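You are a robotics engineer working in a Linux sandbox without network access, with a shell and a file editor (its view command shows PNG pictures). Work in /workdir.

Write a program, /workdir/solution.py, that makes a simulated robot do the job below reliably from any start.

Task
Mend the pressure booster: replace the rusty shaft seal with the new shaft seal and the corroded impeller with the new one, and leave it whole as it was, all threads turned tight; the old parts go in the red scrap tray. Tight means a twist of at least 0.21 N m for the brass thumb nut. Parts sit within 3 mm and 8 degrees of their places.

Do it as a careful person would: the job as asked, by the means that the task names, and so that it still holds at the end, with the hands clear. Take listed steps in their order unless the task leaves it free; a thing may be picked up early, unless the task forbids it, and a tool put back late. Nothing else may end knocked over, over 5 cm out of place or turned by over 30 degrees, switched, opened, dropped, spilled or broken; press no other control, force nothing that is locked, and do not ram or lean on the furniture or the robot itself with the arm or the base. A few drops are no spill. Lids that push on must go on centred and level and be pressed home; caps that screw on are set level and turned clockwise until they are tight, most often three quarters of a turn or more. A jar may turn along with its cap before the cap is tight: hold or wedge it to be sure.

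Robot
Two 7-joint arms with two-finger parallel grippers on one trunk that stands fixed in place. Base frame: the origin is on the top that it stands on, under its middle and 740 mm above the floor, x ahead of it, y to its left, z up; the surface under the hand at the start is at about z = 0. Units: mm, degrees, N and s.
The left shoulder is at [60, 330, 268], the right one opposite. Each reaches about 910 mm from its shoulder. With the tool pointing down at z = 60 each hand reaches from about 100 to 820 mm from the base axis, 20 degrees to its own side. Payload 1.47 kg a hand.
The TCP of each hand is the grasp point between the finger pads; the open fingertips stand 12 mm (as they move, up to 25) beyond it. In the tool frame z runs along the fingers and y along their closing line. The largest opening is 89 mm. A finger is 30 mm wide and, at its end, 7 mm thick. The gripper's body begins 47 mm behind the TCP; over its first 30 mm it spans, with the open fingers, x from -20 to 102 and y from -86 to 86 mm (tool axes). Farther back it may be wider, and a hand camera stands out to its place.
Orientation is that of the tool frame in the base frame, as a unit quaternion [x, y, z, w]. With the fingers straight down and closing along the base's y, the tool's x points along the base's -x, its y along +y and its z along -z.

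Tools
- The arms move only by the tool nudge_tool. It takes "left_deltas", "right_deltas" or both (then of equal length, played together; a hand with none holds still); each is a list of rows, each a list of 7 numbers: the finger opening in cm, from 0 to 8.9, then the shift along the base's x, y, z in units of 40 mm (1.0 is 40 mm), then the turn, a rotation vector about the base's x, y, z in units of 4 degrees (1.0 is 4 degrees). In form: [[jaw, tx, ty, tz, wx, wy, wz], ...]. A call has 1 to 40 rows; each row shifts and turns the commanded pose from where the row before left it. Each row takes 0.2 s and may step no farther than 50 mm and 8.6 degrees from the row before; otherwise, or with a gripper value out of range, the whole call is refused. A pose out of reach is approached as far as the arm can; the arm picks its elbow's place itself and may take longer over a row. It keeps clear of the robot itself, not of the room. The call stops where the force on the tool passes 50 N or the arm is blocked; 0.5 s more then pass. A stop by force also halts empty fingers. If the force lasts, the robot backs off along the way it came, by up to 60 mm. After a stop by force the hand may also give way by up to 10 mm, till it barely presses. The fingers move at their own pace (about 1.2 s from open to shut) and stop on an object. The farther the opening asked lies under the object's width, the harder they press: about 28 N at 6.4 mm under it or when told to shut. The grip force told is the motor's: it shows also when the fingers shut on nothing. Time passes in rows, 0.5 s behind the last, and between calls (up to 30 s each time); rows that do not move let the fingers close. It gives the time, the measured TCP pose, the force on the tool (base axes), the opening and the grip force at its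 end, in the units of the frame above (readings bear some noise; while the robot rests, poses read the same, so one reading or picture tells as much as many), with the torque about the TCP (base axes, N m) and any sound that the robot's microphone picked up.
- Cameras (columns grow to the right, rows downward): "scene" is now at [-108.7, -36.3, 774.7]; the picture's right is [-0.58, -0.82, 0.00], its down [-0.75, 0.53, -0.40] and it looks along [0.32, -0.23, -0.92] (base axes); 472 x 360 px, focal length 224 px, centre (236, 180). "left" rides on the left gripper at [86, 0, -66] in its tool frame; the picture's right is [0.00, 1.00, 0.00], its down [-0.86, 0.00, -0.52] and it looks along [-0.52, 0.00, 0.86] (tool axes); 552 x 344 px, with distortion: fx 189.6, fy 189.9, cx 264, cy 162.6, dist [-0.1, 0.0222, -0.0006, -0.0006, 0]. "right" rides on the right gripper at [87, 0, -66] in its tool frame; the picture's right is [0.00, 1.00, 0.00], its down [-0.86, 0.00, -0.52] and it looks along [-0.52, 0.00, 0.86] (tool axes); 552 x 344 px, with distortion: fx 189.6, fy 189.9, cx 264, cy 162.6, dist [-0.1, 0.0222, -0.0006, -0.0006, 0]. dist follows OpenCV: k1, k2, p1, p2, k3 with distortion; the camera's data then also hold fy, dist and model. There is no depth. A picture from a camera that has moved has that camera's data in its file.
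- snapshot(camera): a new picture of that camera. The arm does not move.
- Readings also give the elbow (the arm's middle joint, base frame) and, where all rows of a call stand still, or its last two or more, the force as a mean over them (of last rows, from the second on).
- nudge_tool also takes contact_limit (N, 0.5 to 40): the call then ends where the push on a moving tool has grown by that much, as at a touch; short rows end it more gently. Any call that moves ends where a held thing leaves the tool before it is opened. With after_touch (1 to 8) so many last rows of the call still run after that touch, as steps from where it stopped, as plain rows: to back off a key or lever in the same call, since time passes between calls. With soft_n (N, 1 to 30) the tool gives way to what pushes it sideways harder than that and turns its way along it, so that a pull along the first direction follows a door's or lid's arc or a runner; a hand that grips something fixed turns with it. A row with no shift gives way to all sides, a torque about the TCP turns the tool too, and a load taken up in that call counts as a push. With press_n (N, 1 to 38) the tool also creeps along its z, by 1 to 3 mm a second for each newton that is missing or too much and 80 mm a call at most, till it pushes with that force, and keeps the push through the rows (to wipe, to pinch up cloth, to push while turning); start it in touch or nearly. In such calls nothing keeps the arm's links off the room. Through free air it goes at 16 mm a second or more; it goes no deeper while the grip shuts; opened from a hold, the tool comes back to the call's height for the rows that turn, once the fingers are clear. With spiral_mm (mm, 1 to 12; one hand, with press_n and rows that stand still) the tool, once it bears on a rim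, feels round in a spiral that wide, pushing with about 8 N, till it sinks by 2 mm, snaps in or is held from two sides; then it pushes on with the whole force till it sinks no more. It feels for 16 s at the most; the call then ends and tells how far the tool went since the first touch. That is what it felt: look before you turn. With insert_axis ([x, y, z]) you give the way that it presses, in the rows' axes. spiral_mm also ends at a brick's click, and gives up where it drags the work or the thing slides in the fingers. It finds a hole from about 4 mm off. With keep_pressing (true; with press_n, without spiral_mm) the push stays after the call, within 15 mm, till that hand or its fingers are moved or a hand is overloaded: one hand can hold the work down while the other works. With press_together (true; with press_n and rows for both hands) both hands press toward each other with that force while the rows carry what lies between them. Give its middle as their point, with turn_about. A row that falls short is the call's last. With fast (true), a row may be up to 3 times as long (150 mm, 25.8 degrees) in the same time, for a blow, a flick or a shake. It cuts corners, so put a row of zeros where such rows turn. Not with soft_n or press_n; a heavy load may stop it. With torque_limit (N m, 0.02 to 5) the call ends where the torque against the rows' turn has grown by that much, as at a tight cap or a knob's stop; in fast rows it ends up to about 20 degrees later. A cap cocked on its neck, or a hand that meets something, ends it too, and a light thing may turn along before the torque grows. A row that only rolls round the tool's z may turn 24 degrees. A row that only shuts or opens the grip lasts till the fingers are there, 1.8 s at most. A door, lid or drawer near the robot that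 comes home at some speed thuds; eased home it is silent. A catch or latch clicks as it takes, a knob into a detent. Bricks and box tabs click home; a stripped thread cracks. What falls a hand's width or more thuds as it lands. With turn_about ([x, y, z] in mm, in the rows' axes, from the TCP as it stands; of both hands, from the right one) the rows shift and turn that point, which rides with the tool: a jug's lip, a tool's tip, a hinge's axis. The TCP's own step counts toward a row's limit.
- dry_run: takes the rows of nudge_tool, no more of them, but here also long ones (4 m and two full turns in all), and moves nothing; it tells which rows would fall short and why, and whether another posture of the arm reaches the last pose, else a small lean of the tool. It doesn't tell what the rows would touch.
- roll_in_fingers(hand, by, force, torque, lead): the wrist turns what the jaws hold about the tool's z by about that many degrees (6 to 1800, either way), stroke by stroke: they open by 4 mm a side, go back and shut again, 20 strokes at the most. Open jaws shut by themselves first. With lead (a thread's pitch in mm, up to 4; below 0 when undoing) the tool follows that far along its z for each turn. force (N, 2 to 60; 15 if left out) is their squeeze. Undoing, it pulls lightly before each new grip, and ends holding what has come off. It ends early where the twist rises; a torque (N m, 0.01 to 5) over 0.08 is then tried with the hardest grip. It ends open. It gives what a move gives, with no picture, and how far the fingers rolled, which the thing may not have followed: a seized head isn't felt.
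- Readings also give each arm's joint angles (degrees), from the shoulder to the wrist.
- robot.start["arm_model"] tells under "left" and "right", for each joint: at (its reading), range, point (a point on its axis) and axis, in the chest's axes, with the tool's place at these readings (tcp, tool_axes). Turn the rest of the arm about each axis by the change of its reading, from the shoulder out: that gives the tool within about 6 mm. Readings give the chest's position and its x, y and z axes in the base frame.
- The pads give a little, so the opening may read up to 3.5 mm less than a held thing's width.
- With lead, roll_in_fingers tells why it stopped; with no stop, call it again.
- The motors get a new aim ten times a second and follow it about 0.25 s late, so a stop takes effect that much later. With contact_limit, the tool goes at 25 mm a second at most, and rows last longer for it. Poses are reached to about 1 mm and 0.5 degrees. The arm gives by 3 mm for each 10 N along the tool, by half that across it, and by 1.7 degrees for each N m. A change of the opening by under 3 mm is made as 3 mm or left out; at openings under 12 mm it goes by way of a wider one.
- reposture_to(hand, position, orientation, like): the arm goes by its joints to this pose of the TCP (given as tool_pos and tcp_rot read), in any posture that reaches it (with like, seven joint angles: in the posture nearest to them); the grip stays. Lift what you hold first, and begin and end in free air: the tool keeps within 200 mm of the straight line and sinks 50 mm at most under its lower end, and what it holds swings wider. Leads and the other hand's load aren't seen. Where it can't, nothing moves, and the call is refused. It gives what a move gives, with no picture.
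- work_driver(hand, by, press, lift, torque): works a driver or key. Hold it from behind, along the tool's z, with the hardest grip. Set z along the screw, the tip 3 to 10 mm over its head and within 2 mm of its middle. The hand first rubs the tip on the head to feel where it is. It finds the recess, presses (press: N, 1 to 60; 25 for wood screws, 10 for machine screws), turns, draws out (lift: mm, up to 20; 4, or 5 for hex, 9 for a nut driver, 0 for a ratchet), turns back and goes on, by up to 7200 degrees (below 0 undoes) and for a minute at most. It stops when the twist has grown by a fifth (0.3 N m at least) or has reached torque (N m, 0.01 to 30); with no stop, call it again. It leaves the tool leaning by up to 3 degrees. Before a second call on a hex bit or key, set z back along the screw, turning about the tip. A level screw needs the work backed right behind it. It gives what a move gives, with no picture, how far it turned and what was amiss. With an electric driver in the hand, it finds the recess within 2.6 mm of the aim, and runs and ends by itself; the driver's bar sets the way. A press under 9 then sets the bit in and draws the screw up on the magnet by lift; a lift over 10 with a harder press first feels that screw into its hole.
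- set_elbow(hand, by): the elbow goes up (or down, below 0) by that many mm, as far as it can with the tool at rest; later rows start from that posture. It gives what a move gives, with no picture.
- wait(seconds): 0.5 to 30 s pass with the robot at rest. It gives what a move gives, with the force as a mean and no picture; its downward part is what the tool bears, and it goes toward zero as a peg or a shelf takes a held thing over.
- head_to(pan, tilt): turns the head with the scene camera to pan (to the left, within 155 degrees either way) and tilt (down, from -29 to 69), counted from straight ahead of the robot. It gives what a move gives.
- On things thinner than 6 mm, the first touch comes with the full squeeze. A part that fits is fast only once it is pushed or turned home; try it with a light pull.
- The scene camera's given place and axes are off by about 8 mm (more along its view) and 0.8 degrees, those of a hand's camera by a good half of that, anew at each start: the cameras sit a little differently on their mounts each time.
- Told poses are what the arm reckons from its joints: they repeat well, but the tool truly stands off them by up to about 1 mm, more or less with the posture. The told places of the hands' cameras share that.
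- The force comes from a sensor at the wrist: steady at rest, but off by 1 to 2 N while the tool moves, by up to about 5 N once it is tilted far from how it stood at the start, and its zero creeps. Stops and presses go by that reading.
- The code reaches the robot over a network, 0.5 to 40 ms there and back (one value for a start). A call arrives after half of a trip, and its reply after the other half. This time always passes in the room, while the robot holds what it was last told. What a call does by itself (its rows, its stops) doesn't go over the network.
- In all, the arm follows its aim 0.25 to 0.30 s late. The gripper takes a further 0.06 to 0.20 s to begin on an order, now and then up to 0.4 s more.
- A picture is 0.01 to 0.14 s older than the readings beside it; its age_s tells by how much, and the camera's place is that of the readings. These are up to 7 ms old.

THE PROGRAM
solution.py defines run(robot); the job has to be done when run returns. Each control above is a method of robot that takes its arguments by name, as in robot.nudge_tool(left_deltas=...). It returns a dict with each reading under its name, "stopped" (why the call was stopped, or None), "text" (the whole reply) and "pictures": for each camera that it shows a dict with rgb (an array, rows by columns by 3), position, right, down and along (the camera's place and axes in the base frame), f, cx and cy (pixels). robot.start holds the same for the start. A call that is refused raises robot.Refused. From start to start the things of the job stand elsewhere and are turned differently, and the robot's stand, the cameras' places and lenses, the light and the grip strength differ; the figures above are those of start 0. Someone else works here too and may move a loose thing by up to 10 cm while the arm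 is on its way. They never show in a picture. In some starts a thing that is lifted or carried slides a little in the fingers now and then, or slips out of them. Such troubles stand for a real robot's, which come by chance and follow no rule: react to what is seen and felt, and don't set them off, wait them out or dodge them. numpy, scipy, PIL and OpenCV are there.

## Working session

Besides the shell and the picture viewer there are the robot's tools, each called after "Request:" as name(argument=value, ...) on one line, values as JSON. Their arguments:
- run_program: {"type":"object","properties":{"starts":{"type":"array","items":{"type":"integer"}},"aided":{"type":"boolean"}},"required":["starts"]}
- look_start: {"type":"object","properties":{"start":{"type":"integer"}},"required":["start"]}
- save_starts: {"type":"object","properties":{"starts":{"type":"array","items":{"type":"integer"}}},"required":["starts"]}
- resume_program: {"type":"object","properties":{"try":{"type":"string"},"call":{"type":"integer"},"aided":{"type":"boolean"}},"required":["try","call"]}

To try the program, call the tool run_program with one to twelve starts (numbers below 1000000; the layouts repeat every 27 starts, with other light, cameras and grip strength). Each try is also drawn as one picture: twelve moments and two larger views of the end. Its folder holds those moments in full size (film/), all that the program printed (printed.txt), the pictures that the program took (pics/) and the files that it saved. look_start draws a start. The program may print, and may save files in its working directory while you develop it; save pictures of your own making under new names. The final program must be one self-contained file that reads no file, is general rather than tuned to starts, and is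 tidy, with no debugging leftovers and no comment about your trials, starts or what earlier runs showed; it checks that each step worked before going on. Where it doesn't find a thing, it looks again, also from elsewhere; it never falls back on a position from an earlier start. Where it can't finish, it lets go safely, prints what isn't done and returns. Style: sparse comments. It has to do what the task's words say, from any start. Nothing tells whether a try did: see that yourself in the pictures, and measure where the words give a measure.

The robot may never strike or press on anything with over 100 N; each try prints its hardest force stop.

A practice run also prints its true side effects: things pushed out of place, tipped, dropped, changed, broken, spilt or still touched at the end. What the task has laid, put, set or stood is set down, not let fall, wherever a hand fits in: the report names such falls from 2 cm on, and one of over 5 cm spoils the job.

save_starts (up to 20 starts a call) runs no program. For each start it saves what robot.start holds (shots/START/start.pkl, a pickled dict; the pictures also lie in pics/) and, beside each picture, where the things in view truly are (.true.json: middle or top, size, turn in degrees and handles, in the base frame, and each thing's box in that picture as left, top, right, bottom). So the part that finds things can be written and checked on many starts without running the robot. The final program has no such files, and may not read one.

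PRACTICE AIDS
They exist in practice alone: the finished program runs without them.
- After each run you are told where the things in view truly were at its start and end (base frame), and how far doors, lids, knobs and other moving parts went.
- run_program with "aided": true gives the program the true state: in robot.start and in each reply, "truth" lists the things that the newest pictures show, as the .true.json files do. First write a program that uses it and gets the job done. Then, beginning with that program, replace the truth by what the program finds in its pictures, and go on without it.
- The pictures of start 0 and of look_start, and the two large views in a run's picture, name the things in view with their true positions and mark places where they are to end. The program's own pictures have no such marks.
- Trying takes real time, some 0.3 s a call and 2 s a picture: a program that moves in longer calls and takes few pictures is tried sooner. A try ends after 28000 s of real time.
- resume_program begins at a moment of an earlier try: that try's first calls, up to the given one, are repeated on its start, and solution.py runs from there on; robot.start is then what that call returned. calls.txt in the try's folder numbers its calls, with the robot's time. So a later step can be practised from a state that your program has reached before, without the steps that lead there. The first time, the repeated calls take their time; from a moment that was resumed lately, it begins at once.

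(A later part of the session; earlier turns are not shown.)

```bash
cd /workdir && cat src/f_driver.py src/g_bench.py
```

```text
# ---- Moving one arm ----

class Arm:
    def __init__(self, robot, hand):
        self.robot, self.hand, self.reply = robot, hand, robot.start
        self.opening = float(self['finger_gap'])
        self.mount = np.zeros(6)
        self.room = self.held = None

    def __getitem__(self, reading):
        return np.array(self.reply[f'{self.hand}_{reading}'], float)

    @property
    def pose(self):
        x, _, z = Rotation.from_quat(self['tcp_rot']).as_matrix().T
        return Pose(self['tool_pos'] + PINCH * z, bearing(x), -np.degrees(np.arcsin(x[2])))

    def rows(self, way, step, turn):
        """Rows along a list of poses and finger openings, each with the index of the one it leads to."""
        tcp, rot, opening, rows = self['tool_pos'], Rotation.from_quat(self['tcp_rot']), self.opening, []
        for index, stop in enumerate(way):
            if not isinstance(stop, Pose):
                opening = stop
                rows.append((index, [opening / 10, 0, 0, 0, 0, 0, 0]))
                continue
            next_rot = attitude(stop.heading, stop.lean)
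            next_tcp = stop.point - next_rot.apply(PINCH * UP)
            shift, spin = next_tcp - tcp, (next_rot * rot.inv()).as_rotvec(degrees=True)
            n = int(max(length(shift) / step, length(spin) / turn)) + 1
            rows += [(index, [opening / 10, *(shift / n / 40).tolist(), *(spin / n / 4).tolist()])] * n
            tcp, rot = next_tcp, next_rot
        return rows

    def move(self, *way, step=30, turn=8, **limits):
        """Goes through poses and finger openings; tells whether one of the given limits ended it."""
        while way:
            indices, rows = zip(*self.rows(way, step, turn))
            self.reply = self.robot.nudge_tool(**{self.hand + '_deltas': list(rows[:40])}, **limits)
            self.check_hold()
            stopped, done = self.reply['stopped'], min(40, len(rows))
            self.opening = 10 * rows[done - 1][0]
            if stopped and 'left the tool' in stopped:  # nothing is held: the fingers came off what they touched
                done = int(re.search(r'\d+', stopped).group()) - 1
            elif stopped and limits.keys() - {'fast'}:
                return True
            elif stopped:
                raise Failed(f'the arm {stopped}')
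            way = way[indices[done]:] if done < len(rows) else ()
        return False

    def check_hold(self):
        part = self.held
        if part and self['finger_gap'] < part.kind.width - 6:
            self.held, part.pose = None, np.r_[self.pose.point[:2], 0, 0]
            raise Lost(f'the {part.name} slipped out of the fingers', part)

    def can_go(self, *way):
        rows = [row for _, row in self.rows(way, 60, 25)]
        return 'would fall short' not in self.robot.dry_run(**{self.hand + '_deltas': rows})['text']

    def settle(self, pose, **how):
        self.move(pose, **how)
        if length(self.pose.point - pose.point) > 0.7:
            self.move(pose)

    def touch(self, pose, force=3):
        return self.move(pose, step=1.5, contact_limit=force)

    def press(self, force, **how):
        self.move(*[self.opening] * 3, press_n=force, insert_axis=[0, 0, -1], **how)

    def rise(self, lift=0):
        clear = self.pose.raised(lift)
        if clear.point[2] < TRAVEL_Z - 15:
            self.move(clear, clear.backed_to(TRAVEL_Z))

    def swing_to(self, pose):
        rot = attitude(pose.heading, pose.lean)
        try:
            self.reply = self.robot.reposture_to(
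                hand=self.hand, position=(pose.point - rot.apply(PINCH * UP)).tolist(),
                orientation=rot.as_quat().tolist(), like=postures(self.hand, pose.point, rot)[0][0].tolist())
        except self.robot.Refused:
            return False
        self.check_hold()
        if self.reply['stopped']:
            raise Failed(f"the arm {self.reply['stopped']}")
        return True

    def travel(self, pose):
        """Swings to a pose, with the hand drawn in if it has to pass the mast or the other arm."""
        end = postures(self.hand, pose.point, attitude(pose.heading, pose.lean))[0][0]
        if self.room and not self.room.swing_is_free(self['joint angles'], end):
            for outward in -SIDE[self.hand] * np.array([self['joint angles'][0], end[0]]):
                self.swing_to(Pose(at_height(foot(self.hand) + 220 * direction(outward), TRAVEL_Z), outward, 0))
        return self.swing_to(pose)

    def hover(self, pose, lift=0):
        """Goes high over a pose; tells whether the way down to it is open."""
        self.rise()
        return self.travel(pose.raised(lift).backed_to(TRAVEL_Z)) and self.can_go(pose.raised(lift), pose)

    def park(self):
        self.rise()
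        self.travel(Pose(at_height(foot(self.hand) + [330, 0], 480), -90 * SIDE[self.hand], 0))

    def look(self):
        return View(self.robot.snapshot(camera=self.hand)['pictures'][self.hand], self.mount)


# ---- What is where ----

# width: across the grip; tips: height of the fingertips over the underside; grips: the hand's headings on it
Kind = namedtuple('Kind', 'radius height width tips grips')
TURNS = np.arange(0, 360, 10)
NUTS, SEALS = Kind(14, 15, 27, 2, TURNS), Kind(14, 22, 27, 5, TURNS)
IMPELLERS, CASINGS = Kind(36, 20, 20, 10, np.arange(0, 360, 90)), Kind(75, 80, 39, 57, np.arange(18, 360, 36))
LOOKOUTS = ([(170, -130, 0), (230, -130, -170), (310, 100, 0), (300, 400, 20), (200, 540, 20), (30, 560, 100)],
            [(120, -250, -90), (330, -100, -60), (130, 0, -10), (-20, 130, -150), (260, 280, -30), (-130, 420, 170)])


class Part:
    def __init__(self, name, kind, shapes, least, pose=None):
        self.name, self.kind, self.shapes, self.pose = name, kind, shapes, pose
        self.least = least  # the likeness from which it counts as seen
        self.hold = None  # the hand's heading relative to the part, and its lean

    @property
    def on_pump(self):
        return self.pose[2] >= CASING_SEAT

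    def is_at(self, pose):
        return length((self.pose - pose)[:2]) < 4 and self.on_pump

    def grasp(self, pose, turn, lean):
        return reaching(pose[:3] + self.kind.tips * UP, pose[3] + turn, lean)


def lift_from(pose):
    """How far a part has to go straight up from a pose to be free."""
    return STUD_TOP + 15 - pose[2] if pose[2] >= CASING_SEAT else 30 * (pose[2] == TRAY_FLOOR)


def best(found, least):
    score, pose = max(found, key=lambda f: f[0], default=(0, None))
    return pose if score > least else None


class Bench:
    def __init__(self, robot):
        self.robot, self.arm = robot, None

    def head_views(self):
        yield View(self.robot.start['pictures']['scene'])
        for pan in (0, 90, -90):
            self.robot.head_to(pan=pan, tilt=69)
            yield View(self.robot.snapshot(camera='scene')['pictures']['scene'])

    def look_from(self, places):
        arm, views = self.arm, []
        arm.rise()
        for x, y, heading in places:
            pose = Pose(np.array([x, y, TRAVEL_Z]), heading, 0)
            if arm.room.clearance(pose, 40, [])[0] > 10 and arm.travel(pose):
                views.append(arm.look())
        return views

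    def look_round(self):
        for lookouts in LOOKOUTS:
            yield self.look_from(np.array(lookouts) * [1, SIDE[self.arm.hand], SIDE[self.arm.hand]])

    def find_pump(self):
        pump = next((p for p in map(sight_pump, self.head_views()) if p is not None), None)
        if pump is None:
            raise Failed('the pump was not found')
        if not self.arm:
            self.arm, self.idle = (Arm(self.robot, h) for h in sorted(SIDE, key=lambda h: length(foot(h) - pump[:2])))
        arm, views = self.arm, []
        self.idle.park()
        arm.move(40)
        for turns in ((-135, -45, 45, 135), (100, 0, -100)):
            for turn in turns:
                heading = bearing(pump[:2] - foot(arm.hand)) + turn
                aside, z = (0, TRAVEL_Z) if abs(turn) > 90 else (-20, 265)
                if arm.swing_to(Pose(at_height(pump[:2] + aside * direction(heading), z), heading, 0)):
                    views.append(arm.look())
            fit = calibrate(views, pump)
            if fit:
                arm.mount, self.pump = fit
                arm.room = Room(arm.hand, self.pump, balls(self.idle.hand, self.idle['joint angles'][None], 89))
                return views
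        raise Failed("the pump's nuts were not made out")

    def survey(self):
        views = self.find_pump()
        self.studs = [np.r_[stud, 0] for stud in placed(at_height(STUDS, NUT_SEAT), self.pump)]
        self.nuts = [Part('nut', NUTS, NUT, 1.55, stud) for stud in self.studs]
        self.casing = Part('casing', CASINGS, CASING, 1.45, self.seat(CASING_SEAT))
        self.old_impeller = Part('corroded impeller', IMPELLERS, CORRODED_IMPELLER, 1.1, self.seat(IMPELLER_SEAT))
        self.old_seal = Part('rusty seal', SEALS, RUSTY_SEAL, 1.2, self.seat(SEAL_SEAT))
        self.new_impeller = Part('new impeller', IMPELLERS, IMPELLER, 1.1)
        self.new_seal = Part('new seal', SEALS, SEAL, 1.5)
        self.parts = [*self.nuts, self.casing, self.old_impeller, self.old_seal, self.new_impeller, self.new_seal]
        for more in self.look_round():
            views += more
            if self.see_tray(views) and all(self.see(part, views, self.pump, 500) for part in self.parts[-2:]):
                break
        else:
            raise Failed('the scrap tray and the new parts were not all found')
        self.find_leaflet(views)
        self.map_clutter(views)

    def find_leaflet(self, views):
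        leaflet = best(search(views, LEAFLET, self.pump, 500, 8), 1.1)
        if leaflet is None:
            leaflet = best(search(list(self.head_views()), LEAFLET, self.pump, 500, 8), 1.0)
        if leaflet is not None:
            sheet = on_leaflet(block((-64, -86, 0), (241, 338, 0)))
            self.arm.room.fixed.append(placed(np.vstack([sheet, block((-32, -86, 0), (165, 338, 0))]), leaflet))

    def map_clutter(self, views):
        self.cells = self.pump[:3] + grid(np.arange(-500, 500, 5), np.arange(-650, 650, 5), [3])[:, :, 0]
        share, seen = bareness(views, self.cells)
        self.bare = share >= 0.5
        blobs = ndimage.label((share < 0.3) & (seen > 1))[0]
        known = blobs[self.distance(self.arm.room.fixed + self.loose()) < 15]
        clutter = self.cells[(blobs > 0) & ~np.isin(blobs, known)]
        self.arm.room.fixed += [at_height(clutter, z) for z in (15, 42)]

    def seat(self, z):
        return self.pump + [0, 0, z, 0]

    def in_tray(self, pose):
        return (np.abs(turned(pose[:2] - self.tray[:2], -self.tray[3])) < TRAY_SIZE).all()

    def loose(self, but=None):
        drums = [drum(p.pose[:2], p.kind.radius, p.pose[2], p.pose[2] + p.kind.height)
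                 for p in self.parts if p is not but and not p.on_pump]
        return drums + [placed(oblong(*TRAY_SIZE, 28, 24)[:, 0], self.tray)]

    def distance(self, clouds):
        points = np.vstack(clouds)
        tree = cKDTree(np.unique(points[points[:, 2] < 400, :2].round(), axis=0))
        return np.minimum(tree.query(self.cells[..., :2], distance_upper_bound=200)[0], 200)

    def free_spots(self, part):
        """Places on the bare bench for a part, the handiest first; the best one for the casing is kept free."""
        xy, others, arm = self.cells[..., :2], self.loose(part), self.arm
        if part is not self.casing and self.casing.on_pump:
            others += [drum(spot[:2], CASINGS.radius, 0, CASINGS.height) for spot in self.free_spots(self.casing)[:1]]
        room = np.minimum(5 * ndimage.distance_transform_edt(self.bare), self.distance(arm.room.fixed + others))
        room, reach = room - part.kind.radius, length(xy - foot(arm.hand))
        merit = np.minimum(room, 55) - length(xy - self.pump[:2]) / 15
        merit[(room < 12) | (reach < 215) | (reach > 700) | (arm.room.inside(SET_DOWN_ZONE, xy) < 0)] = -np.inf
        found = []
        while len(found) < 6 and np.isfinite(merit.max()):
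            found.append(np.r_[xy.reshape(-1, 2)[merit.argmax()], 0, 0])
            merit[length(xy - found[-1][:2]) < 70] = -np.inf
        return found

    def tray_spots(self, part):
        x, y = (32, 8) if part.kind is IMPELLERS else (48, 23)
        places = [np.r_[p, 0] for p in placed(grid([-x, x], [0, -y, y], [TRAY_FLOOR]).reshape(-1, 3), self.tray)]
        others = [p for p in self.parts if p is not part and self.in_tray(p.pose)]
        return [s for s in places if all(length((s - p.pose)[:2]) > p.kind.radius + 30 for p in others)]

    def see_tray(self, views):
        pose = best(search(views, TRAY, self.pump, 600, 12), 1.4)
        if pose is not None:
            self.tray = pose
        return pose is not None

    def sightings(self, part, views, centre, reach):
        step = 2.5 if reach < 200 or part.kind.radius < 20 else 5
        others = [p.pose[:3] for p in self.parts if p is not part and p.kind is part.kind and p.pose is not None]
        return [(score, pose) for score, pose in search(views, part.shapes, centre, reach, step, min(len(views), 2))
                if all(length(pose[:3] - other) > 20 for other in others)]

    def see(self, part, views, centre, reach):
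        """Updates the part's pose from these views; tells whether it was there."""
        pose = best(self.sightings(part, views, centre, reach), part.least)
        if pose is not None:
            part.pose = refined(views[0], part.shapes[-1], pose) if len(views) == 1 else pose
        return pose is not None

    def resting_places(self, part):
        """Where a lost part may lie: the middle and the reach of each level."""
        levels = [(self.pump, 600), (self.tray + [0, 0, TRAY_FLOOR, 0], 75), (self.seat(10), 85),
                  (self.seat(CASING_SEAT), 70), (self.seat(SEAL_SEAT), 45)]
        if part.kind is NUTS:
            return levels + [(stud + [0, 0, THREAD, 0], 3) for stud in self.studs]
        return levels + [(self.seat(z), 3) for z in range(SEAL_SEAT + 2, STUD_TOP + 2, 4)]

    def seek(self, part):
        """Looks for a part all round the place where it was last, then over the whole bench."""
        headings = bearing(part.pose[:2] - foot(self.arm.hand)) + np.array([-120, -40, 40, 120])
        views = self.look_from(at_height(part.pose[:2] - 20 * direction(headings), headings))
        for more in chain([[]], self.look_round()):
            views += more
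            if len(views) > 1:
                pose = best([f for level in self.resting_places(part) for f in self.sightings(part, views, *level)],
                            part.least)
                if pose is not None:
                    part.pose = pose
                    return
        raise Failed(f'the {part.name} was not found')
```

```bash
cd /workdir && cat src/h_job.py
```

```text
# ---- The job ----

LEANS = (0, 10, 18, 25, 32, 40, -10, -20, -30, -40, -50)
TIGHT = 0.21  # N m


def arc(middle, start, end):
    """Poses from one turn to another about a stud, along its thread."""
    turns = np.linspace(start, end, int(abs(end - start) / (15 if middle.lean else 23)) + 2)[1:]
    return [Pose(middle.point + PITCH * turn / 360 * UP, middle.heading + turn, middle.lean) for turn in turns]


class Job:
    def __init__(self, robot):
        self.bench = Bench(robot)

    @property
    def arm(self):
        return self.bench.arm

    def costs(self, part, pose, turns, leans):
        holds = grid(turns, leans)
        grasps = part.grasp(pose, *holds.reshape(-1, 2).T)
        cost = self.arm.room.awkwardness(grasps, part.kind.width + 12, self.bench.loose(part), lift_from(pose))
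        return cost.reshape(holds.shape[:2])

    def approach(self, part, goals, period, leans, limit=np.inf):
        """Hovers over the part in a hold that also suits one of the goals, where it may be turned by `period`."""
        grips = part.kind.grips
        if period:
            there = [self.costs(part, goal, grips + by, leans) for goal in goals for by in range(0, 360, period)]
        else:
            there = [self.costs(part, goal, TURNS[::2], leans).min(0) for goal in goals]
        here = self.costs(part, part.pose, grips, leans)
        cost = np.where(here < limit, here + np.min(there, 0), np.inf)
        for _ in range(6):
            if np.isinf(cost.min()):
                break
            i, j = np.unravel_index(cost.argmin(), cost.shape)
            part.hold = grips[i], leans[j]
            if self.arm.hover(part.grasp(part.pose, *part.hold), lift_from(part.pose)):
                return True
            cost[np.abs(wrap(grips - grips[i])) <= 10, j] = np.inf
        return False

    def pick(self, part, goals, period=0, leans=LEANS, limit=np.inf):
        """Takes the part up; tells whether there is a hold that suits the goals."""
        arm, bench = self.arm, self.bench
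        for _ in range(5):
            arm.rise()
            arm.move(part.kind.width + 12)
            if not goals or not self.approach(part, goals, period, leans, limit):
                return False
            planned, lift = part.grasp(part.pose, *part.hold), lift_from(part.pose)
            arm.move(planned.raised(lift).backed_to(planned.point[2] + max(55, lift)))
            known = part.is_at(bench.pump) and part.kind is not IMPELLERS
            if not known and not bench.see(part, [arm.look()], part.pose, 130):
                bench.seek(part)
                continue
            turn = min(part.kind.grips, key=lambda grip: abs(wrap(part.pose[3] + grip - planned.heading)))
            grasp = part.grasp(part.pose, turn, planned.lean)
            if length(grasp.point - planned.point) > 8 or abs(wrap(grasp.heading - planned.heading)) > 12:
                continue
            part.hold = turn, planned.lean
            arm.settle(grasp.backed_to(part.pose[2] + part.kind.height + 15))
            if arm.move(grasp, step=4, contact_limit=5) and arm.pose.point[2] > grasp.point[2] + 3:
                raise Failed(f'the fingers met something at the {part.name}')
            self.grip(part)
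            arm.move(grasp.raised(lift or 8), step=4)
            arm.rise()
            return True
        raise Failed(f'the {part.name} was not where it had been seen')

    def grip(self, part):
        self.arm.move(0, 0)
        if abs(self.arm['finger_gap'] - part.kind.width) > 4:
            raise Lost(f'the fingers did not get the {part.name}', part)
        self.arm.held = part

    def release(self, part, pose):
        self.arm.held, part.pose = None, pose
        self.arm.move(part.kind.width + 12)

    def fetch(self, part, goals, period=0, leans=LEANS):
        """Like pick, by way of a free spot where no easy hold suits both places."""
        if not self.pick(part, goals, period, leans, limit=42):
            self.put_aside(part)
            if not self.pick(part, goals, period, leans):
                raise Failed(f'there is no room for the hand with the {part.name}')

    def put_aside(self, part):
        places = self.bench.free_spots(part)
        if not self.pick(part, places):
            raise Failed(f'there is no room for the hand at the {part.name}')
        self.set_down(part, places)

    def carry(self, part, goals, period=0):
        """Hovers over the handiest goal; gives the part's pose and the hand's pose there."""
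        turn, lean = part.hold
        turns = np.arange(0, 360, period or 10)
        cost = np.array([self.costs(part, goal, turn + turns, [lean])[:, 0] + 2 * i for i, goal in enumerate(goals)])
        for _ in range(10):
            if not np.isfinite(cost).any():
                break
            i, j = np.unravel_index(cost.argmin(), cost.shape)
            pose = goals[i] + [0, 0, 0, turns[j]]
            if self.arm.hover(part.grasp(pose, turn, lean), lift_from(pose)):
                return pose, part.grasp(pose, turn, lean)
            cost[i] += np.where(np.abs(wrap(turns - turns[j])) <= 10, np.inf, 15)
        raise Failed(f'there is no room to put the {part.name}')

    def slide(self, part):
        """How far the held part has sunk and turned in the fingers."""
        view, hand, shape = self.arm.look(), self.arm.pose, part.shapes[-1]
        nominal = np.r_[hand.point - part.grasp(np.zeros(4), *part.hold).point, hand.heading - part.hold[0]]
        loose = part.kind is CASINGS
        poses = nominal + grid([0], [0], np.arange(-16, 4, 0.5), np.arange(-12, 13) * loose).reshape(-1, 4)
        pose = poses[likeness([view], shape._replace(spots=shape.spots[:1]), poses).argmax()]
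        pose = pose + snap_to_edges(view, lambda c: placed(shape.edges, pose + c), [0.3, 1, 3, 3])
        return nominal[2] - pose[2], (pose[3] - nominal[3]) * loose

    def set_down(self, part, places):
        arm = self.arm
        pose, grasp = self.carry(part, places)
        sunk, lift = max(0, self.slide(part)[0]), lift_from(pose)
        arm.move(grasp.raised(lift).backed_to(grasp.point[2] + sunk + 45))
        met = arm.move(grasp.raised(sunk + max(lift, 8)), grasp.raised(sunk + 8), step=5, contact_limit=5)
        if not (met or arm.touch(grasp.raised(-5))) or arm.pose.point[2] > grasp.point[2] + sunk + 12:
            self.bench.bare[length(self.bench.cells - pose[:3]) < 20] = False
            raise Failed(f'the {part.name} did not come down on its place')
        self.release(part, pose)
        arm.rise(lift)

    def insert(self, part, grasp, depth, force):
        """Lowers the held part over its shaft or studs, whose tips are `depth` over where it is to rest."""
        arm = self.arm
        for harder in (1, 1.25, 1.5):
            arm.move(grasp.raised(depth + 30))
            sunk, twisted = self.slide(part)
            aim = grasp._replace(heading=grasp.heading - twisted)
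            arm.settle(aim.raised(depth + max(sunk, 0) + 8), step=10)
            arm.touch(aim._replace(point=at_height(arm.pose.point, aim.point[2] + min(sunk, 0) - 6)))
            if arm.pose.point[2] > aim.point[2] + 2:
                arm.press(harder * force, spiral_mm=4)
            if arm.pose.point[2] < aim.point[2] + max(sunk, 0) + 4:
                return
            arm.move(aim.raised(depth + 8), step=5)
        raise Failed(f'the {part.name} did not go on')

    def press_home(self, part, force=0, lean=0):
        """Feels with the fingertips whether the part's top is as low as it belongs, and presses it down if not."""
        arm, top = self.arm, part.pose[:3] + part.kind.height * UP
        over = reaching(top - at_height(5 * np.sign(lean) * direction(arm.pose.heading), 0), arm.pose.heading, lean)
        arm.move(arm.pose.raised(top[2] + 22 - arm.pose.point[2]))
        arm.move(over.raised(14), 14)
        arm.touch(over.raised(-4))
        if force and arm.pose.point[2] > over.point[2] + 1.3:
            arm.move(*[arm.opening] * 12, press_n=force)
        proud = arm.pose.point[2] - over.point[2]
        arm.rise(20)
        if abs(proud) > 2.8:
            raise Lost(f'the top of the {part.name} is {proud:.0f} mm off its height', part)

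    def scrap(self, part):
        bench = self.bench
        if part.on_pump or not bench.in_tray(part.pose):
            self.fetch(part, bench.tray_spots(part))
            self.carry(part, bench.tray_spots(part))
            if not any(map(bench.see_tray, chain([[self.arm.look()]], bench.look_round()))):
                raise Failed('the scrap tray was not found')
            self.set_down(part, bench.tray_spots(part))

    def fit(self, part, seat, tip, force):
        period = part.shapes[-1].period
        self.fetch(part, [seat], period, (0, 10))
        pose, grasp = self.carry(part, [seat], period)
        self.insert(part, grasp, tip - seat[2], force)
        self.release(part, pose)
        self.press_home(part, 1.4 * force)

    def strokes(self, nut, stud):
        """Ways to turn a nut, the best first: the hand's pose in mid stroke and the stroke's angle."""
        headings = bearing(stud[:2] - foot(self.arm.hand)) + np.arange(-135, 136, 5)
        pipe = drum(self.bench.pump[:2], 8, 170, CASING_SEAT + CASINGS.height)
        ways = []
        for lean in LEANS[:4]:
            room = self.arm.room.clearance(nut.grasp(stud, headings, np.full(len(headings), lean)), 36, [pipe], 25)
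            for free in ndimage.find_objects(ndimage.label(room > 7)[0]):
                ways.append((nut.grasp(stud, headings[free].mean(), lean), np.ptp(headings[free])))
        ways = sorted((way for way in ways if way[1] >= 45), key=lambda way: 3 * way[0].lean - way[1])
        if not ways:
            raise Failed('there is no room to turn a nut')
        return ways

    def reach_stud(self, ways):
        """Hovers over a stud and gives the widest stroke there that the arm can make."""
        def farthest(middle, turn):
            for short in np.arange(turn, 0, -5 * np.sign(turn)):
                if self.arm.can_go(middle.raised(30), middle, *arc(middle, 0, short + 5 * np.sign(turn))):
                    return short
            return 0
        for middle, angle in ways:
            if self.arm.hover(middle, 30):
                ends = farthest(middle, -angle / 2), farthest(middle, angle / 2)
                if np.ptp(ends) >= 45:
                    return middle._replace(heading=middle.heading + np.mean(ends)), np.ptp(ends)
        raise Failed('there is no room to turn a nut')

    def swivel(self, middle, to, *then):
        self.arm.move(*arc(middle, wrap(self.arm.pose.heading - middle.heading), to), *then, turn=24, fast=True)

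    def stroke(self, middle, angle):
        """Turns back, grips, turns by `angle` along the thread and lets go."""
        self.swivel(middle, -angle / 2, 18, *arc(middle, -angle / 2, angle / 2), 18, 36)

    def unscrew(self, nut, stud):
        arm = self.arm
        arm.move(36)
        middle, angle = self.reach_stud(self.strokes(nut, stud))
        arm.settle(middle.raised(30))
        arm.move(middle, step=8)
        done = 0
        for needed in 360 * THREAD / PITCH + np.array([90, 450, 1200, 2400]):
            while done < needed:
                here = middle.raised(min(THREAD, PITCH * (done + angle / 2) / 360))
                self.stroke(here, angle)
                done += angle
            self.swivel(here, 0)
            self.grip(nut)
            if not arm.touch(here.raised(14), 6):
                nut.hold = here.heading, here.lean
                arm.rise(16)
                return self.set_down(nut, self.bench.free_spots(nut))
            self.release(nut, stud)
        raise Failed('a nut does not come off')

    def take_off(self, part):
        if part.kind is NUTS and part.pose[2] == NUT_SEAT:
            self.unscrew(part, part.pose)
        elif part.on_pump:
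            self.put_aside(part)

    def tighten(self, middle, angle):
        """A slow stroke with the hardest grip; tells whether the nut held against enough twist."""
        arm, twist = self.arm, 0
        self.swivel(middle, angle / 2, 0, 0)
        if arm.move(*arc(middle, angle / 2, -angle / 2), turn=4, torque_limit=0.12):
            for _ in range(20):
                if twist > 1.45 * TIGHT or wrap(arm.pose.heading - middle.heading) < -angle / 2:
                    break
                arm.move(Pose(arm.pose.point, arm.pose.heading - 2.5, middle.lean), 0, 0)
                twist = max(twist, arm['torque'][2])
        arm.move(36)
        return twist > 1.2 * TIGHT

    def screw_on(self, nut, stud):
        arm, ways = self.arm, self.strokes(nut, stud)[:1]
        if nut.pose[2] == NUT_SEAT:
            self.unscrew(nut, stud)
        self.fetch(nut, [stud], leans=(ways[0][0].lean,))
        middle, angle = self.reach_stud(ways)
        self.insert(nut, middle.raised(THREAD), STUD_TOP - NUT_SEAT - THREAD, 5)
        self.release(nut, stud)
        arm.move(36)
        left = 360 * THREAD / PITCH
        while left > 65:
            by = min(angle, left - 45)
            self.stroke(middle.raised(PITCH * (left - by / 2) / 360), -by)
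            left -= by
        if not any(self.tighten(middle, angle) for _ in range(int(1500 / angle))):
            raise Failed('a nut does not get tight')
        self.swivel(middle, 0)
        self.press_home(nut, lean=middle.lean)

    def read_shaft(self):
        """The old impeller shows how the shaft's flats stand."""
        bench, impeller = self.bench, self.bench.old_impeller
        outward = bearing(bench.pump[:2] - foot(self.arm.hand))
        for turn in (0, 60, -60):
            pose = Pose(at_height(bench.pump, 215), outward + turn, 0)
            if self.arm.hover(pose):
                self.arm.move(pose)
                if bench.see(impeller, [self.arm.look()], impeller.pose, 5):
                    self.impeller_seat = np.r_[bench.pump[:2], IMPELLER_SEAT, impeller.pose[3]]
                    return
        raise Failed('the corroded impeller was not made out')

    def recover(self, trouble):
        """Sets down whatever is held, lifts the hand clear and finds what was lost."""
        arm = self.arm
        if arm.held:
            arm.rise(60)
            self.set_down(arm.held, self.bench.free_spots(arm.held))
        else:
            arm.move(max(arm.opening, arm['finger_gap'] + 8, 36))
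            arm.rise(20)
        if isinstance(trouble, Lost):
            self.bench.seek(trouble.part)

    def attempt(self, name, step, *arguments):
        trouble = None
        for _ in range(6):
            try:
                if trouble and self.arm:
                    self.recover(trouble)
                step(*arguments)
                return True
            except Failed as failure:
                print(f'While {name}: {failure}.')
                trouble = failure
        return False

    def give_up(self):
        arm = self.arm
        for action in (lambda: self.recover(None), lambda: arm.held and self.lower_here(), lambda: arm.park()):
            with suppress(Failed):
                action()

    def lower_here(self):
        self.arm.move(self.arm.pose.raised(-TRAVEL_Z), step=5, contact_limit=3)
        self.release(self.arm.held, self.arm.held.pose)

    def steps(self):
        bench = self.bench
        yield 'looking round', bench.survey
        for nut in bench.nuts:
            yield 'taking the nuts off', self.take_off, nut
        yield 'taking the casing off', self.take_off, bench.casing
        yield 'looking into the pump', self.read_shaft
        yield 'scrapping the corroded impeller', self.scrap, bench.old_impeller
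        yield 'scrapping the rusty seal', self.scrap, bench.old_seal
        yield 'fitting the new seal', self.fit, bench.new_seal, bench.seat(SEAL_SEAT), SHAFT_TOP, 25
        yield 'fitting the new impeller', self.fit, bench.new_impeller, self.impeller_seat, SHAFT_TOP, 10
        yield 'putting the casing back', self.fit, bench.casing, bench.seat(CASING_SEAT), STUD_TOP, 8
        for nut, stud in zip(bench.nuts, bench.studs):
            yield 'screwing the nuts on', self.screw_on, nut, stud
        yield 'clearing the hand away', self.arm.park


def run(robot):
    job = Job(robot)
    for name, *step in job.steps():
        if not job.attempt(name, *step):
            if job.arm:
                job.give_up()
            print(f'Not done: {name} and all that follows it.')
            return
    print('The pressure booster is mended.')
```

```bash
cd /workdir && cat dev/debug.py dev/data.py dev/plan_test.py dev/ed.py dev/slips.py dev/stats.py dev/show.py lg at; ls runs | tail -30
```

```text
# ======== dev only ========
import json as _json, sys as _sys, time as _time, traceback as _tb
def _log(*a):
    with open('log.txt','a') as f: f.write(' '.join(str(np.round(x,1).tolist()) if isinstance(x,(np.ndarray,np.floating,float)) else str(x) for x in a)+'\n')
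_print=print
def print(*a): _print(*a); _log('PRINT',*a)
class _Spy:
    def __init__(s,r): s._r=r; s.start=r.start; s.Refused=r.Refused; s.n=0; s.T=set(); s.job=None
    def __getattr__(s,name):
        f=getattr(s._r,name)
        def call(**kw):
            fr=_sys._getframe(1); st=[]; part=None
            while fr and fr.f_code.co_name!='run':
                if not fr.f_code.co_name.startswith(('<','_')): st.append(fr.f_code.co_name)
                for k in ('part','nut'):
                    if isinstance(fr.f_locals.get(k),Part) and part is None: part=fr.f_locals[k]
                fr=fr.f_back
            where='.'.join(st[::-1]); s.n+=1
            try: r=f(**kw)
            except s.Refused as e: _log(s.n,where,name,'REFUSED',e); raise
            h=kw.get('hand') or ('left' if 'left_deltas' in kw else 'right' if 'right_deltas' in kw else None)
            extra=[l[:230] for l in r['text'].split('\n') if not l.startswith(('t:','left_','right_','chest','head','left joints allow','right joints allow','stops so'))]
            if name=='dry_run':
                if 'would fall short' in r['text']: _log(s.n,where,'DRY',extra)
            elif h: _log(s.n,where,r['t'],r[h+'_tool_pos'],'F',r[h+'_force'],'Tz',r[h+'_torque'][2].__format__('.2f'),'gap',r[h+'_finger_gap'],'q7',round(r[h+'_joint angles'][6]),*extra,*([r[h+'_joint angles']] if 'leant' in r['text'] or 'blocked' in r['text'] else []))
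            if name=='snapshot':
                arm=s.job.arm if s.job else None
                _log(s.n,where,'SNAP')
                with open('snaps.jsonl','a') as fo: fo.write(_json.dumps(dict(n=s.n,where=where,cam=kw['camera'],part=part and part.name,pose=part and part.pose,hold=part and part.hold,hand=arm and list(arm.pose),mount=arm and arm.mount,truth=[{k:v for k,v in t.items() if k!='box'} for t in r.get('truth',[])]),default=lambda x:np.asarray(x).tolist())+'\n')
            if name!='dry_run':
                now={' '.join(str(t.get(k)) for k in ('name','centre','yaw','tilt')).replace('.0','') for t in r.get('truth',[]) if 'centre' in t}
                for l in sorted(now-s.T): _log('        #',l)
                s.T|=now
            return r
        return call
def _trace(obj,name,show):
    f=getattr(obj,name) if obj else globals()[name]
    def _g(*a,**k):
        r=f(*a,**k); _log('    >',name,*show(r,*a)); return r
    setattr(obj,name,_g) if obj else globals().__setitem__(name,_g)
_trace(None,'search',lambda r,v,sh,c,reach,*a:[len(v),reach]+[x for s,p in sorted(r,key=lambda f:-f[0])[:2] for x in ('%.2f'%s,p)])
_trace(None,'calibrate',lambda r,*a:list(r) if r else [None])
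_trace(Bench,'seek',lambda r,j,p,*a:[p.name,p.pose])
_trace(Bench,'see',lambda r,j,p,*a:[p.name,r,p.pose])
_trace(Job,'slide',lambda r,j,p,*a:[p.name,*r])
_trace(Job,'approach',lambda r,j,p,*a:[p.name,r,p.hold and (int(p.hold[0]),p.hold[1])])
_trace(Bench,'free_spots',lambda r,j,p,*a:[p.name,*[x[:2] for x in r]])
_trace(Job,'reach_stud',lambda r,*a:[*r[0],r[1]])
_run=run
def run(robot):
    spy=_Spy(robot); init=Job.__init__
    def _i(j,r): init(j,r); spy.job=j
    Job.__init__=_i; t=_time.time()
    try: _run(spy)
    except Exception: _log(_tb.format_exc()); raise
    _log('real',_time.time()-t,'cpu',_time.process_time())
import json,glob,cv2,numpy as np,os
LAY={int(k):v for k,v in json.load(open('/workdir/dev/layouts.json')).items()}
def pic(f):
    d=json.load(open(f[:-4]+'.json'))
    for k in ('position','right','down','along','dist'):
        if k in d: d[k]=np.array(d[k],float)
    d['rgb']=cv2.imread(f)[...,::-1].copy(); d['file']=f
    return d
def files(d,kind='hand',start=False):
    fs=sorted(glob.glob('/workdir/'+d+'/pics/*.png'),key=lambda f:int(os.path.basename(f).split('_')[0]))
    return [f for f in fs if (start or '/000_' not in f) and (('scene' in f)==(kind=='scene'))]
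def src(*names):
    return ''.join(open(f).read() for f in sorted(glob.glob('/workdir/src/*.py')) if not names or os.path.basename(f)[0] in names)
def tile(ims,cols,out):
    H=max(i.shape[0] for i in ims);W=max(i.shape[1] for i in ims)
    ims=[cv2.copyMakeBorder(i if i.ndim==3 else np.dstack([i]*3),0,H-i.shape[0]+2,0,W-i.shape[1]+2,0) for i in ims]
    while len(ims)%cols: ims.append(ims[0]*0)
    cv2.imwrite(out,np.vstack([np.hstack(ims[i:i+cols]) for i in range(0,len(ims),cols)]))
def label(im,t):
    im=np.ascontiguousarray(im); cv2.putText(im,str(t),(3,14),0,0.45,(0,255,255),1); return im
def snaps(pattern):
    out=[]
    for d in sorted(glob.glob('/workdir/runs/'+pattern)):
        if not os.path.exists(d+'/snaps.jsonl'): continue
        S=[json.loads(l) for l in open(d+'/snaps.jsonl')]
        fs=[f for f in sorted(glob.glob(d+'/pics/*.png'),key=lambda f:int(os.path.basename(f).split('_')[0])) if '/000_' not in f]
        if len(fs)!=len(S): print('count differs',d,len(fs),len(S))
        for s,f in zip(S,fs): s['file']=f; s['run']=os.path.basename(d); out.append(s)
    return out
import sys,time; sys.path.insert(0,'/workdir/dev')
from data import *
exec(src())
class FA:
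    def hover(s,p,l=0): s.last=p; return True
def setup(k):
    L=LAY[k]; j=Job(None); b=j.bench; b.pump=np.r_[L['pump'][:2],0,180*(k in(3,4,15,24))]
    near,far=sorted(SIDE,key=lambda h:length(foot(h)-b.pump[:2]))
    q=postures(far,at_height(foot(far)+[330,0],480),attitude(-90*SIDE[far]))[0]
    b.arm=FA(); b.arm.hand=near; b.arm.room=Room(near,b.pump,balls(far,q,89))
    b.tray=np.r_[L['tray'][:2],0,L['tray'][-1]+90]
    b.seal=Part('seal',SEALS,SEAL,1,np.r_[L['seal'][:2],0,0]); b.imp=Part('imp',IMPELLERS,IMPELLER,1,np.r_[L['imp'][:2],0,L['imp'][-1]])
    b.oi=Part('oi',IMPELLERS,IMPELLER,1,b.seat(139)); b.os=Part('os',SEALS,SEAL,1,b.seat(117))
    b.parts=[b.seal,b.imp,b.oi,b.os]; return j,b
if __name__=='__main__':
  for k in map(int,sys.argv[1:]) if sys.argv[1:] else range(27):
    j,b=setup(k); out=[]; t=time.time()
    def cl(p,pose): return int(b.arm.room.clearance(b.arm.last,p.kind.width+12,b.loose(p),lift_from(pose))[0])
    for p in (b.oi,b.os):
        if j.approach(p,b.tray_spots(p),0,LEANS): p.pose,g=j.carry(p,b.tray_spots(p)); out.append(f'{p.name} {p.hold[1]}/{cl(p,p.pose)}')
        else: out.append(p.name+' NO')
    for p,z in((b.seal,117),(b.imp,139)):
        if j.approach(p,[b.seat(z)+[0,0,0,90]],p.shapes[-1].period,(0,10)): out.append(f'{p.name} {p.hold[1]}/{cl(p,p.pose)}')
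        elif j.approach(p,[np.r_[300,y*SIDE[b.arm.hand],0,0] for y in (0,250)],0,LEANS): out.append(f'{p.name} via {p.hold[1]}/{cl(p,p.pose)}')
        else: out.append(p.name+' NO')
        p.pose=b.seat(z)
    print(k,*out,'%.0fs'%(time.time()-t),sep=' | ')
import glob
def rep(old,new,n=1):
    hits=[f for f in glob.glob('/workdir/src/*.py') if old in open(f).read()]
    assert len(hits)==1,(old,hits)
    s=open(hits[0]).read(); assert s.count(old)==n,(old,s.count(old))
    open(hits[0],'w').write(s.replace(old,new))
def fn(name,new):
    "replace a function or method by name"
    import re
    for f in glob.glob('/workdir/src/*.py'):
        s=open(f).read(); m=re.search(r'^( *)def '+name+r'\(',s,re.M)
        if not m: continue
        ind=len(m.group(1)); lines=s[m.start():].split('\n'); k=1
        while k<len(lines) and (not lines[k].strip() or len(lines[k])-len(lines[k].lstrip())>ind): k+=1
        while not lines[k-1].strip(): k-=1
        old='\n'.join(lines[:k]); rest=s[m.start()+len(old):]
        open(f,'w').write(s[:m.start()]+new.strip('\n')+(rest if new else rest.lstrip('\n'))); return
    raise KeyError(name)
import sys,re,glob
for f in sorted(glob.glob('/workdir/runs/'+sys.argv[1]+'/log.txt')):
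    L=open(f).read().split('\n')
    for i,l in enumerate(L):
        m=re.search('the (\w+ )?(\w+) slipped',l)
        if l.startswith('PRINT') and m:
            c=[k for k in range(i) if re.match(r'\d+ .*gap',L[k])][-2:]
            def sh(x): 
                g=re.match(r'(\d+) (\S+) \S+ (\[.*?\])',x); r=re.search(r'row \d+',x); return f"{g[1]} {'.'.join(g[2].split('.')[-3:-1])} {g[3]} {r[0] if r else ''}"
            t=[x.strip() for x in L[c[1]:i+30] if x.strip().startswith('#') and m[2] in x]
            print(f.split('/')[3][4:],'|',sh(L[c[0]]),'|',sh(L[c[1]]),'|',*t[:2])
import sys,re,glob,collections,numpy as np
sc=collections.defaultdict(list); gr=[]; sl=collections.defaultdict(list)
for f in sorted(glob.glob('/workdir/runs/'+sys.argv[1]+'/log.txt')):
    L=open(f).read().split('\n'); hold=None
    for i,l in enumerate(L):
        m=re.match(r' +> see (.*?) (True|False)',l)
        if m and 'search 1 ' in L[i-1]:
            s=[float(x) for x in re.findall(r' (\d\.\d\d) \[',L[i-1])]+[0,0]; sc[m.group(1)].append(s[:2])
        m=re.match(r' +> approach casing True \((?:np.int64\()?(\d+)',l)
        if m: hold=int(m.group(1))
        if 'grip.move' in l and hold is not None: gr.append((hold%36,float(re.search(r'gap (\S+)',l).group(1)))); hold=None
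        m=re.match(r' +> slide (.*?) (-?\d\S*) (\S+)',l)
        if m: sl[m.group(1)].append(float(m.group(2)))
for k,v in sc.items(): v=np.array(v); print(k,len(v),'best',np.sort(v[:,0])[:6],'second',np.sort(v[:,1])[-3:])
print(sorted(set(gr)))
for k,v in sl.items(): v=np.sort(v); print('slide',k,len(v),v[:3],np.median(v),v[-4:])
import sys; sys.path.insert(0,'/workdir/dev')
from data import *
ims=[]
for a in sys.argv[1:]:
    r,ns=a.split(':'); S=snaps(r)
    for n in ns.split(','):
        s=min(S,key=lambda s:abs(s['n']-int(n))); ims.append(label(cv2.imread(s['file']),f"{r} {s['n']} {s['where'][-30:]}"))
tile(ims,2,'/workdir/v/a.png')
#!/bin/sh
# lg run from to  : condensed log between call numbers
awk -v a=$2 -v b=$3 '/^[0-9]+ /{n=$1} n>=a&&n<=b' /workdir/runs/$1/log.txt | sed -E 's/; the commanded pose is now the measured one//; s/, / /g; s/stopped in row ([0-9]+) \((left|right) hand\):/STOP\1/; s/the force on the tool changed by as much as was asked/touch/; s/np.int64//g; s/ q7 -?[0-9]+//; s/brass thumb //; s/^([0-9]+) [a-z_.]*\.([a-z_]+\.[a-z_]+)\.move/\1 \2/; s/\.move//; s/^ +/ /' | cut -c1-${4:-200}
#!/bin/sh
# at run k before after [width]: log round the k-th PRINT
n=$(awk -v k=$2 '/^[0-9]+ /{n=$1} /^PRINT/{if(++c==k){print n; exit}}' /workdir/runs/$1/log.txt)
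/workdir/lg $1 $((n-$3)) $((n+$4)) ${5:-170}
022_start52
022_start53
023_start54
023_start56
023_start57
023_start61
024_start54
024_start57
024_start58
024_start59
024_start62
024_start64
024_start69
024_start70
024_start71
024_start72
024_start73
024_start77
025_start54
025_start55
025_start57
025_start58
025_start59
025_start65
025_start69
025_start70
025_start71
025_start72
025_start73
025_start78
```

```bash
cd /workdir && python3 dev/slips.py '02[345]*'; for s in 57 58 70 71 73 78; do echo "== $s"; cat runs/025_start$s/printed.txt | head -20; done; ls runs/025_start58
```

```text
start54 | 101 carry.hover [184.1, 190.3, 368.4]  | 104 unscrew.set_down [183.9, 189.5, 41.5] row 11 |
start58 | 107 unscrew.rise [179.9, 176.4, 369.1]  | 108 hover.travel [207.2, -190.4, 368.5]  | # brass thumb nut [247, -220, 8] 158 180
start58 | 405 unscrew.rise [180.2, 175.6, 369.0]  | 406 hover.travel [237.1, -30.3, 388.7]  | # brass thumb nut [70, -92, 36] 35 21 # brass thumb nut [21, -103, 8] 173 180
start58 | 425 put_aside.pick [26.1, -103.0, 36.3]  | 426 pick.rise [48.2, -107.7, 160.8] row 6 | # brass thumb nut [28, -106, 8] -162 180
start69 | 146 pick.grip [152.2, -80.0, 172.6]  | 147 fetch.pick [153.9, -80.0, 204.0] row 9 | # corroded impeller [152, -80, 149] 91 0
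start69 | 249 fetch.pick [-142.9, -627.9, 43.1]  | 250 pick.rise [-142.6, -628.8, 368.3] row 12 | # new impeller [-143, -629, 14] 82 5 # new impeller [-142, -629, 10] 82 0
start73 | 117 unscrew.set_down [358.3, 199.4, 72.1]  | 118 unscrew.set_down [358.3, 199.1, 40.2] row 8 | # brass thumb nut [388, 171, 8] -106 180
start73 | 283 fetch.pick [270.0, -81.3, 43.2]  | 284 pick.rise [269.9, -80.5, 161.1] row 6 | # new impeller [272, -79, 10] -63 0
start78 | 129 unscrew.touch [179.8, -126.0, 212.6]  | 130 unscrew.rise [179.6, -125.9, 318.9] row 5 | # brass thumb nut [156, -146, 172] -96 180 # brass thumb nut [156, -147, 172] -96 180
== 57
While fitting the new impeller: the new impeller did not go on.
While fitting the new impeller: the new impeller did not go on.
While fitting the new impeller: the new impeller did not go on.
While fitting the new impeller: the new impeller did not go on.
While fitting the new impeller: the new impeller did not go on.
While fitting the new impeller: the new impeller did not go on.
Not done: fitting the new impeller and all that follows it.
== 58
While taking the nuts off: the nut slipped out of the fingers.
While screwing the nuts on: a nut does not get tight.
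While screwing the nuts on: the nut slipped out of the fingers.
While screwing the nuts on: the nut slipped out of the fingers.
While screwing the nuts on: a nut does not get tight.
While screwing the nuts on: the fingers did not get the nut.
While screwing the nuts on: the fingers did not get the nut.
Not done: screwing the nuts on and all that follows it.
== 70
While screwing the nuts on: the nut was not where it had been seen.
While screwing the nuts on: the nut was not where it had been seen.
While screwing the nuts on: the nut was not where it had been seen.
While screwing the nuts on: the nut was not where it had been seen.
While screwing the nuts on: the nut was not where it had been seen.
While screwing the nuts on: the nut was not where it had been seen.
Not done: screwing the nuts on and all that follows it.
== 71
While taking the nuts off: a nut does not come off.
While fitting the new impeller: the new impeller did not go on.
While fitting the new impeller: the new impeller did not go on.
While fitting the new impeller: the new impeller did not go on.
While fitting the new impeller: the new impeller did not go on.
While fitting the new impeller: the new impeller did not go on.
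While fitting the new impeller: the new impeller did not go on.
Not done: fitting the new impeller and all that follows it.
== 73
While taking the nuts off: the nut slipped out of the fingers.
While fitting the new impeller: the new impeller did not go on.
While fitting the new impeller: the new impeller slipped out of the fingers.
While fitting the new impeller: the fingers did not get the new impeller.
While fitting the new impeller: the new impeller did not go on.
While fitting the new impeller: the new impeller did not go on.
While fitting the new impeller: the new impeller did not go on.
Not done: fitting the new impeller and all that follows it.
== 78
While taking the nuts off: the arm stopped in row 6 (right hand): the arm was blocked (upper arm on something outside); the commanded pose is now the measured one.
While taking the nuts off: the arm stopped in row 6 (right hand): the arm was blocked (upper arm on something outside); the commanded pose is now the measured one.
While taking the nuts off: the arm stopped in row 7 (right hand): the arm was blocked; the commanded pose is now the measured one.
While taking the nuts off: the nut slipped out of the fingers.
While screwing the nuts on: the nut was not where it had been seen.
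While screwing the nuts on: the nut was not where it had been seen.
While screwing the nuts on: the nut was not where it had been seen.
While screwing the nuts on: the nut was not found.
While screwing the nuts on: the nut was not where it had been seen.
While screwing the nuts on: the nut was not found.
Not done: screwing the nuts on and all that follows it.
calls.txt
film
film.png
log.txt
pics
printed.txt
snaps.jsonl
solution.py/workdir/dev/slips.py:5: SyntaxWarning: invalid escape sequence '\w'
  m=re.search('the (\w+ )?(\w+) slipped',l)
```

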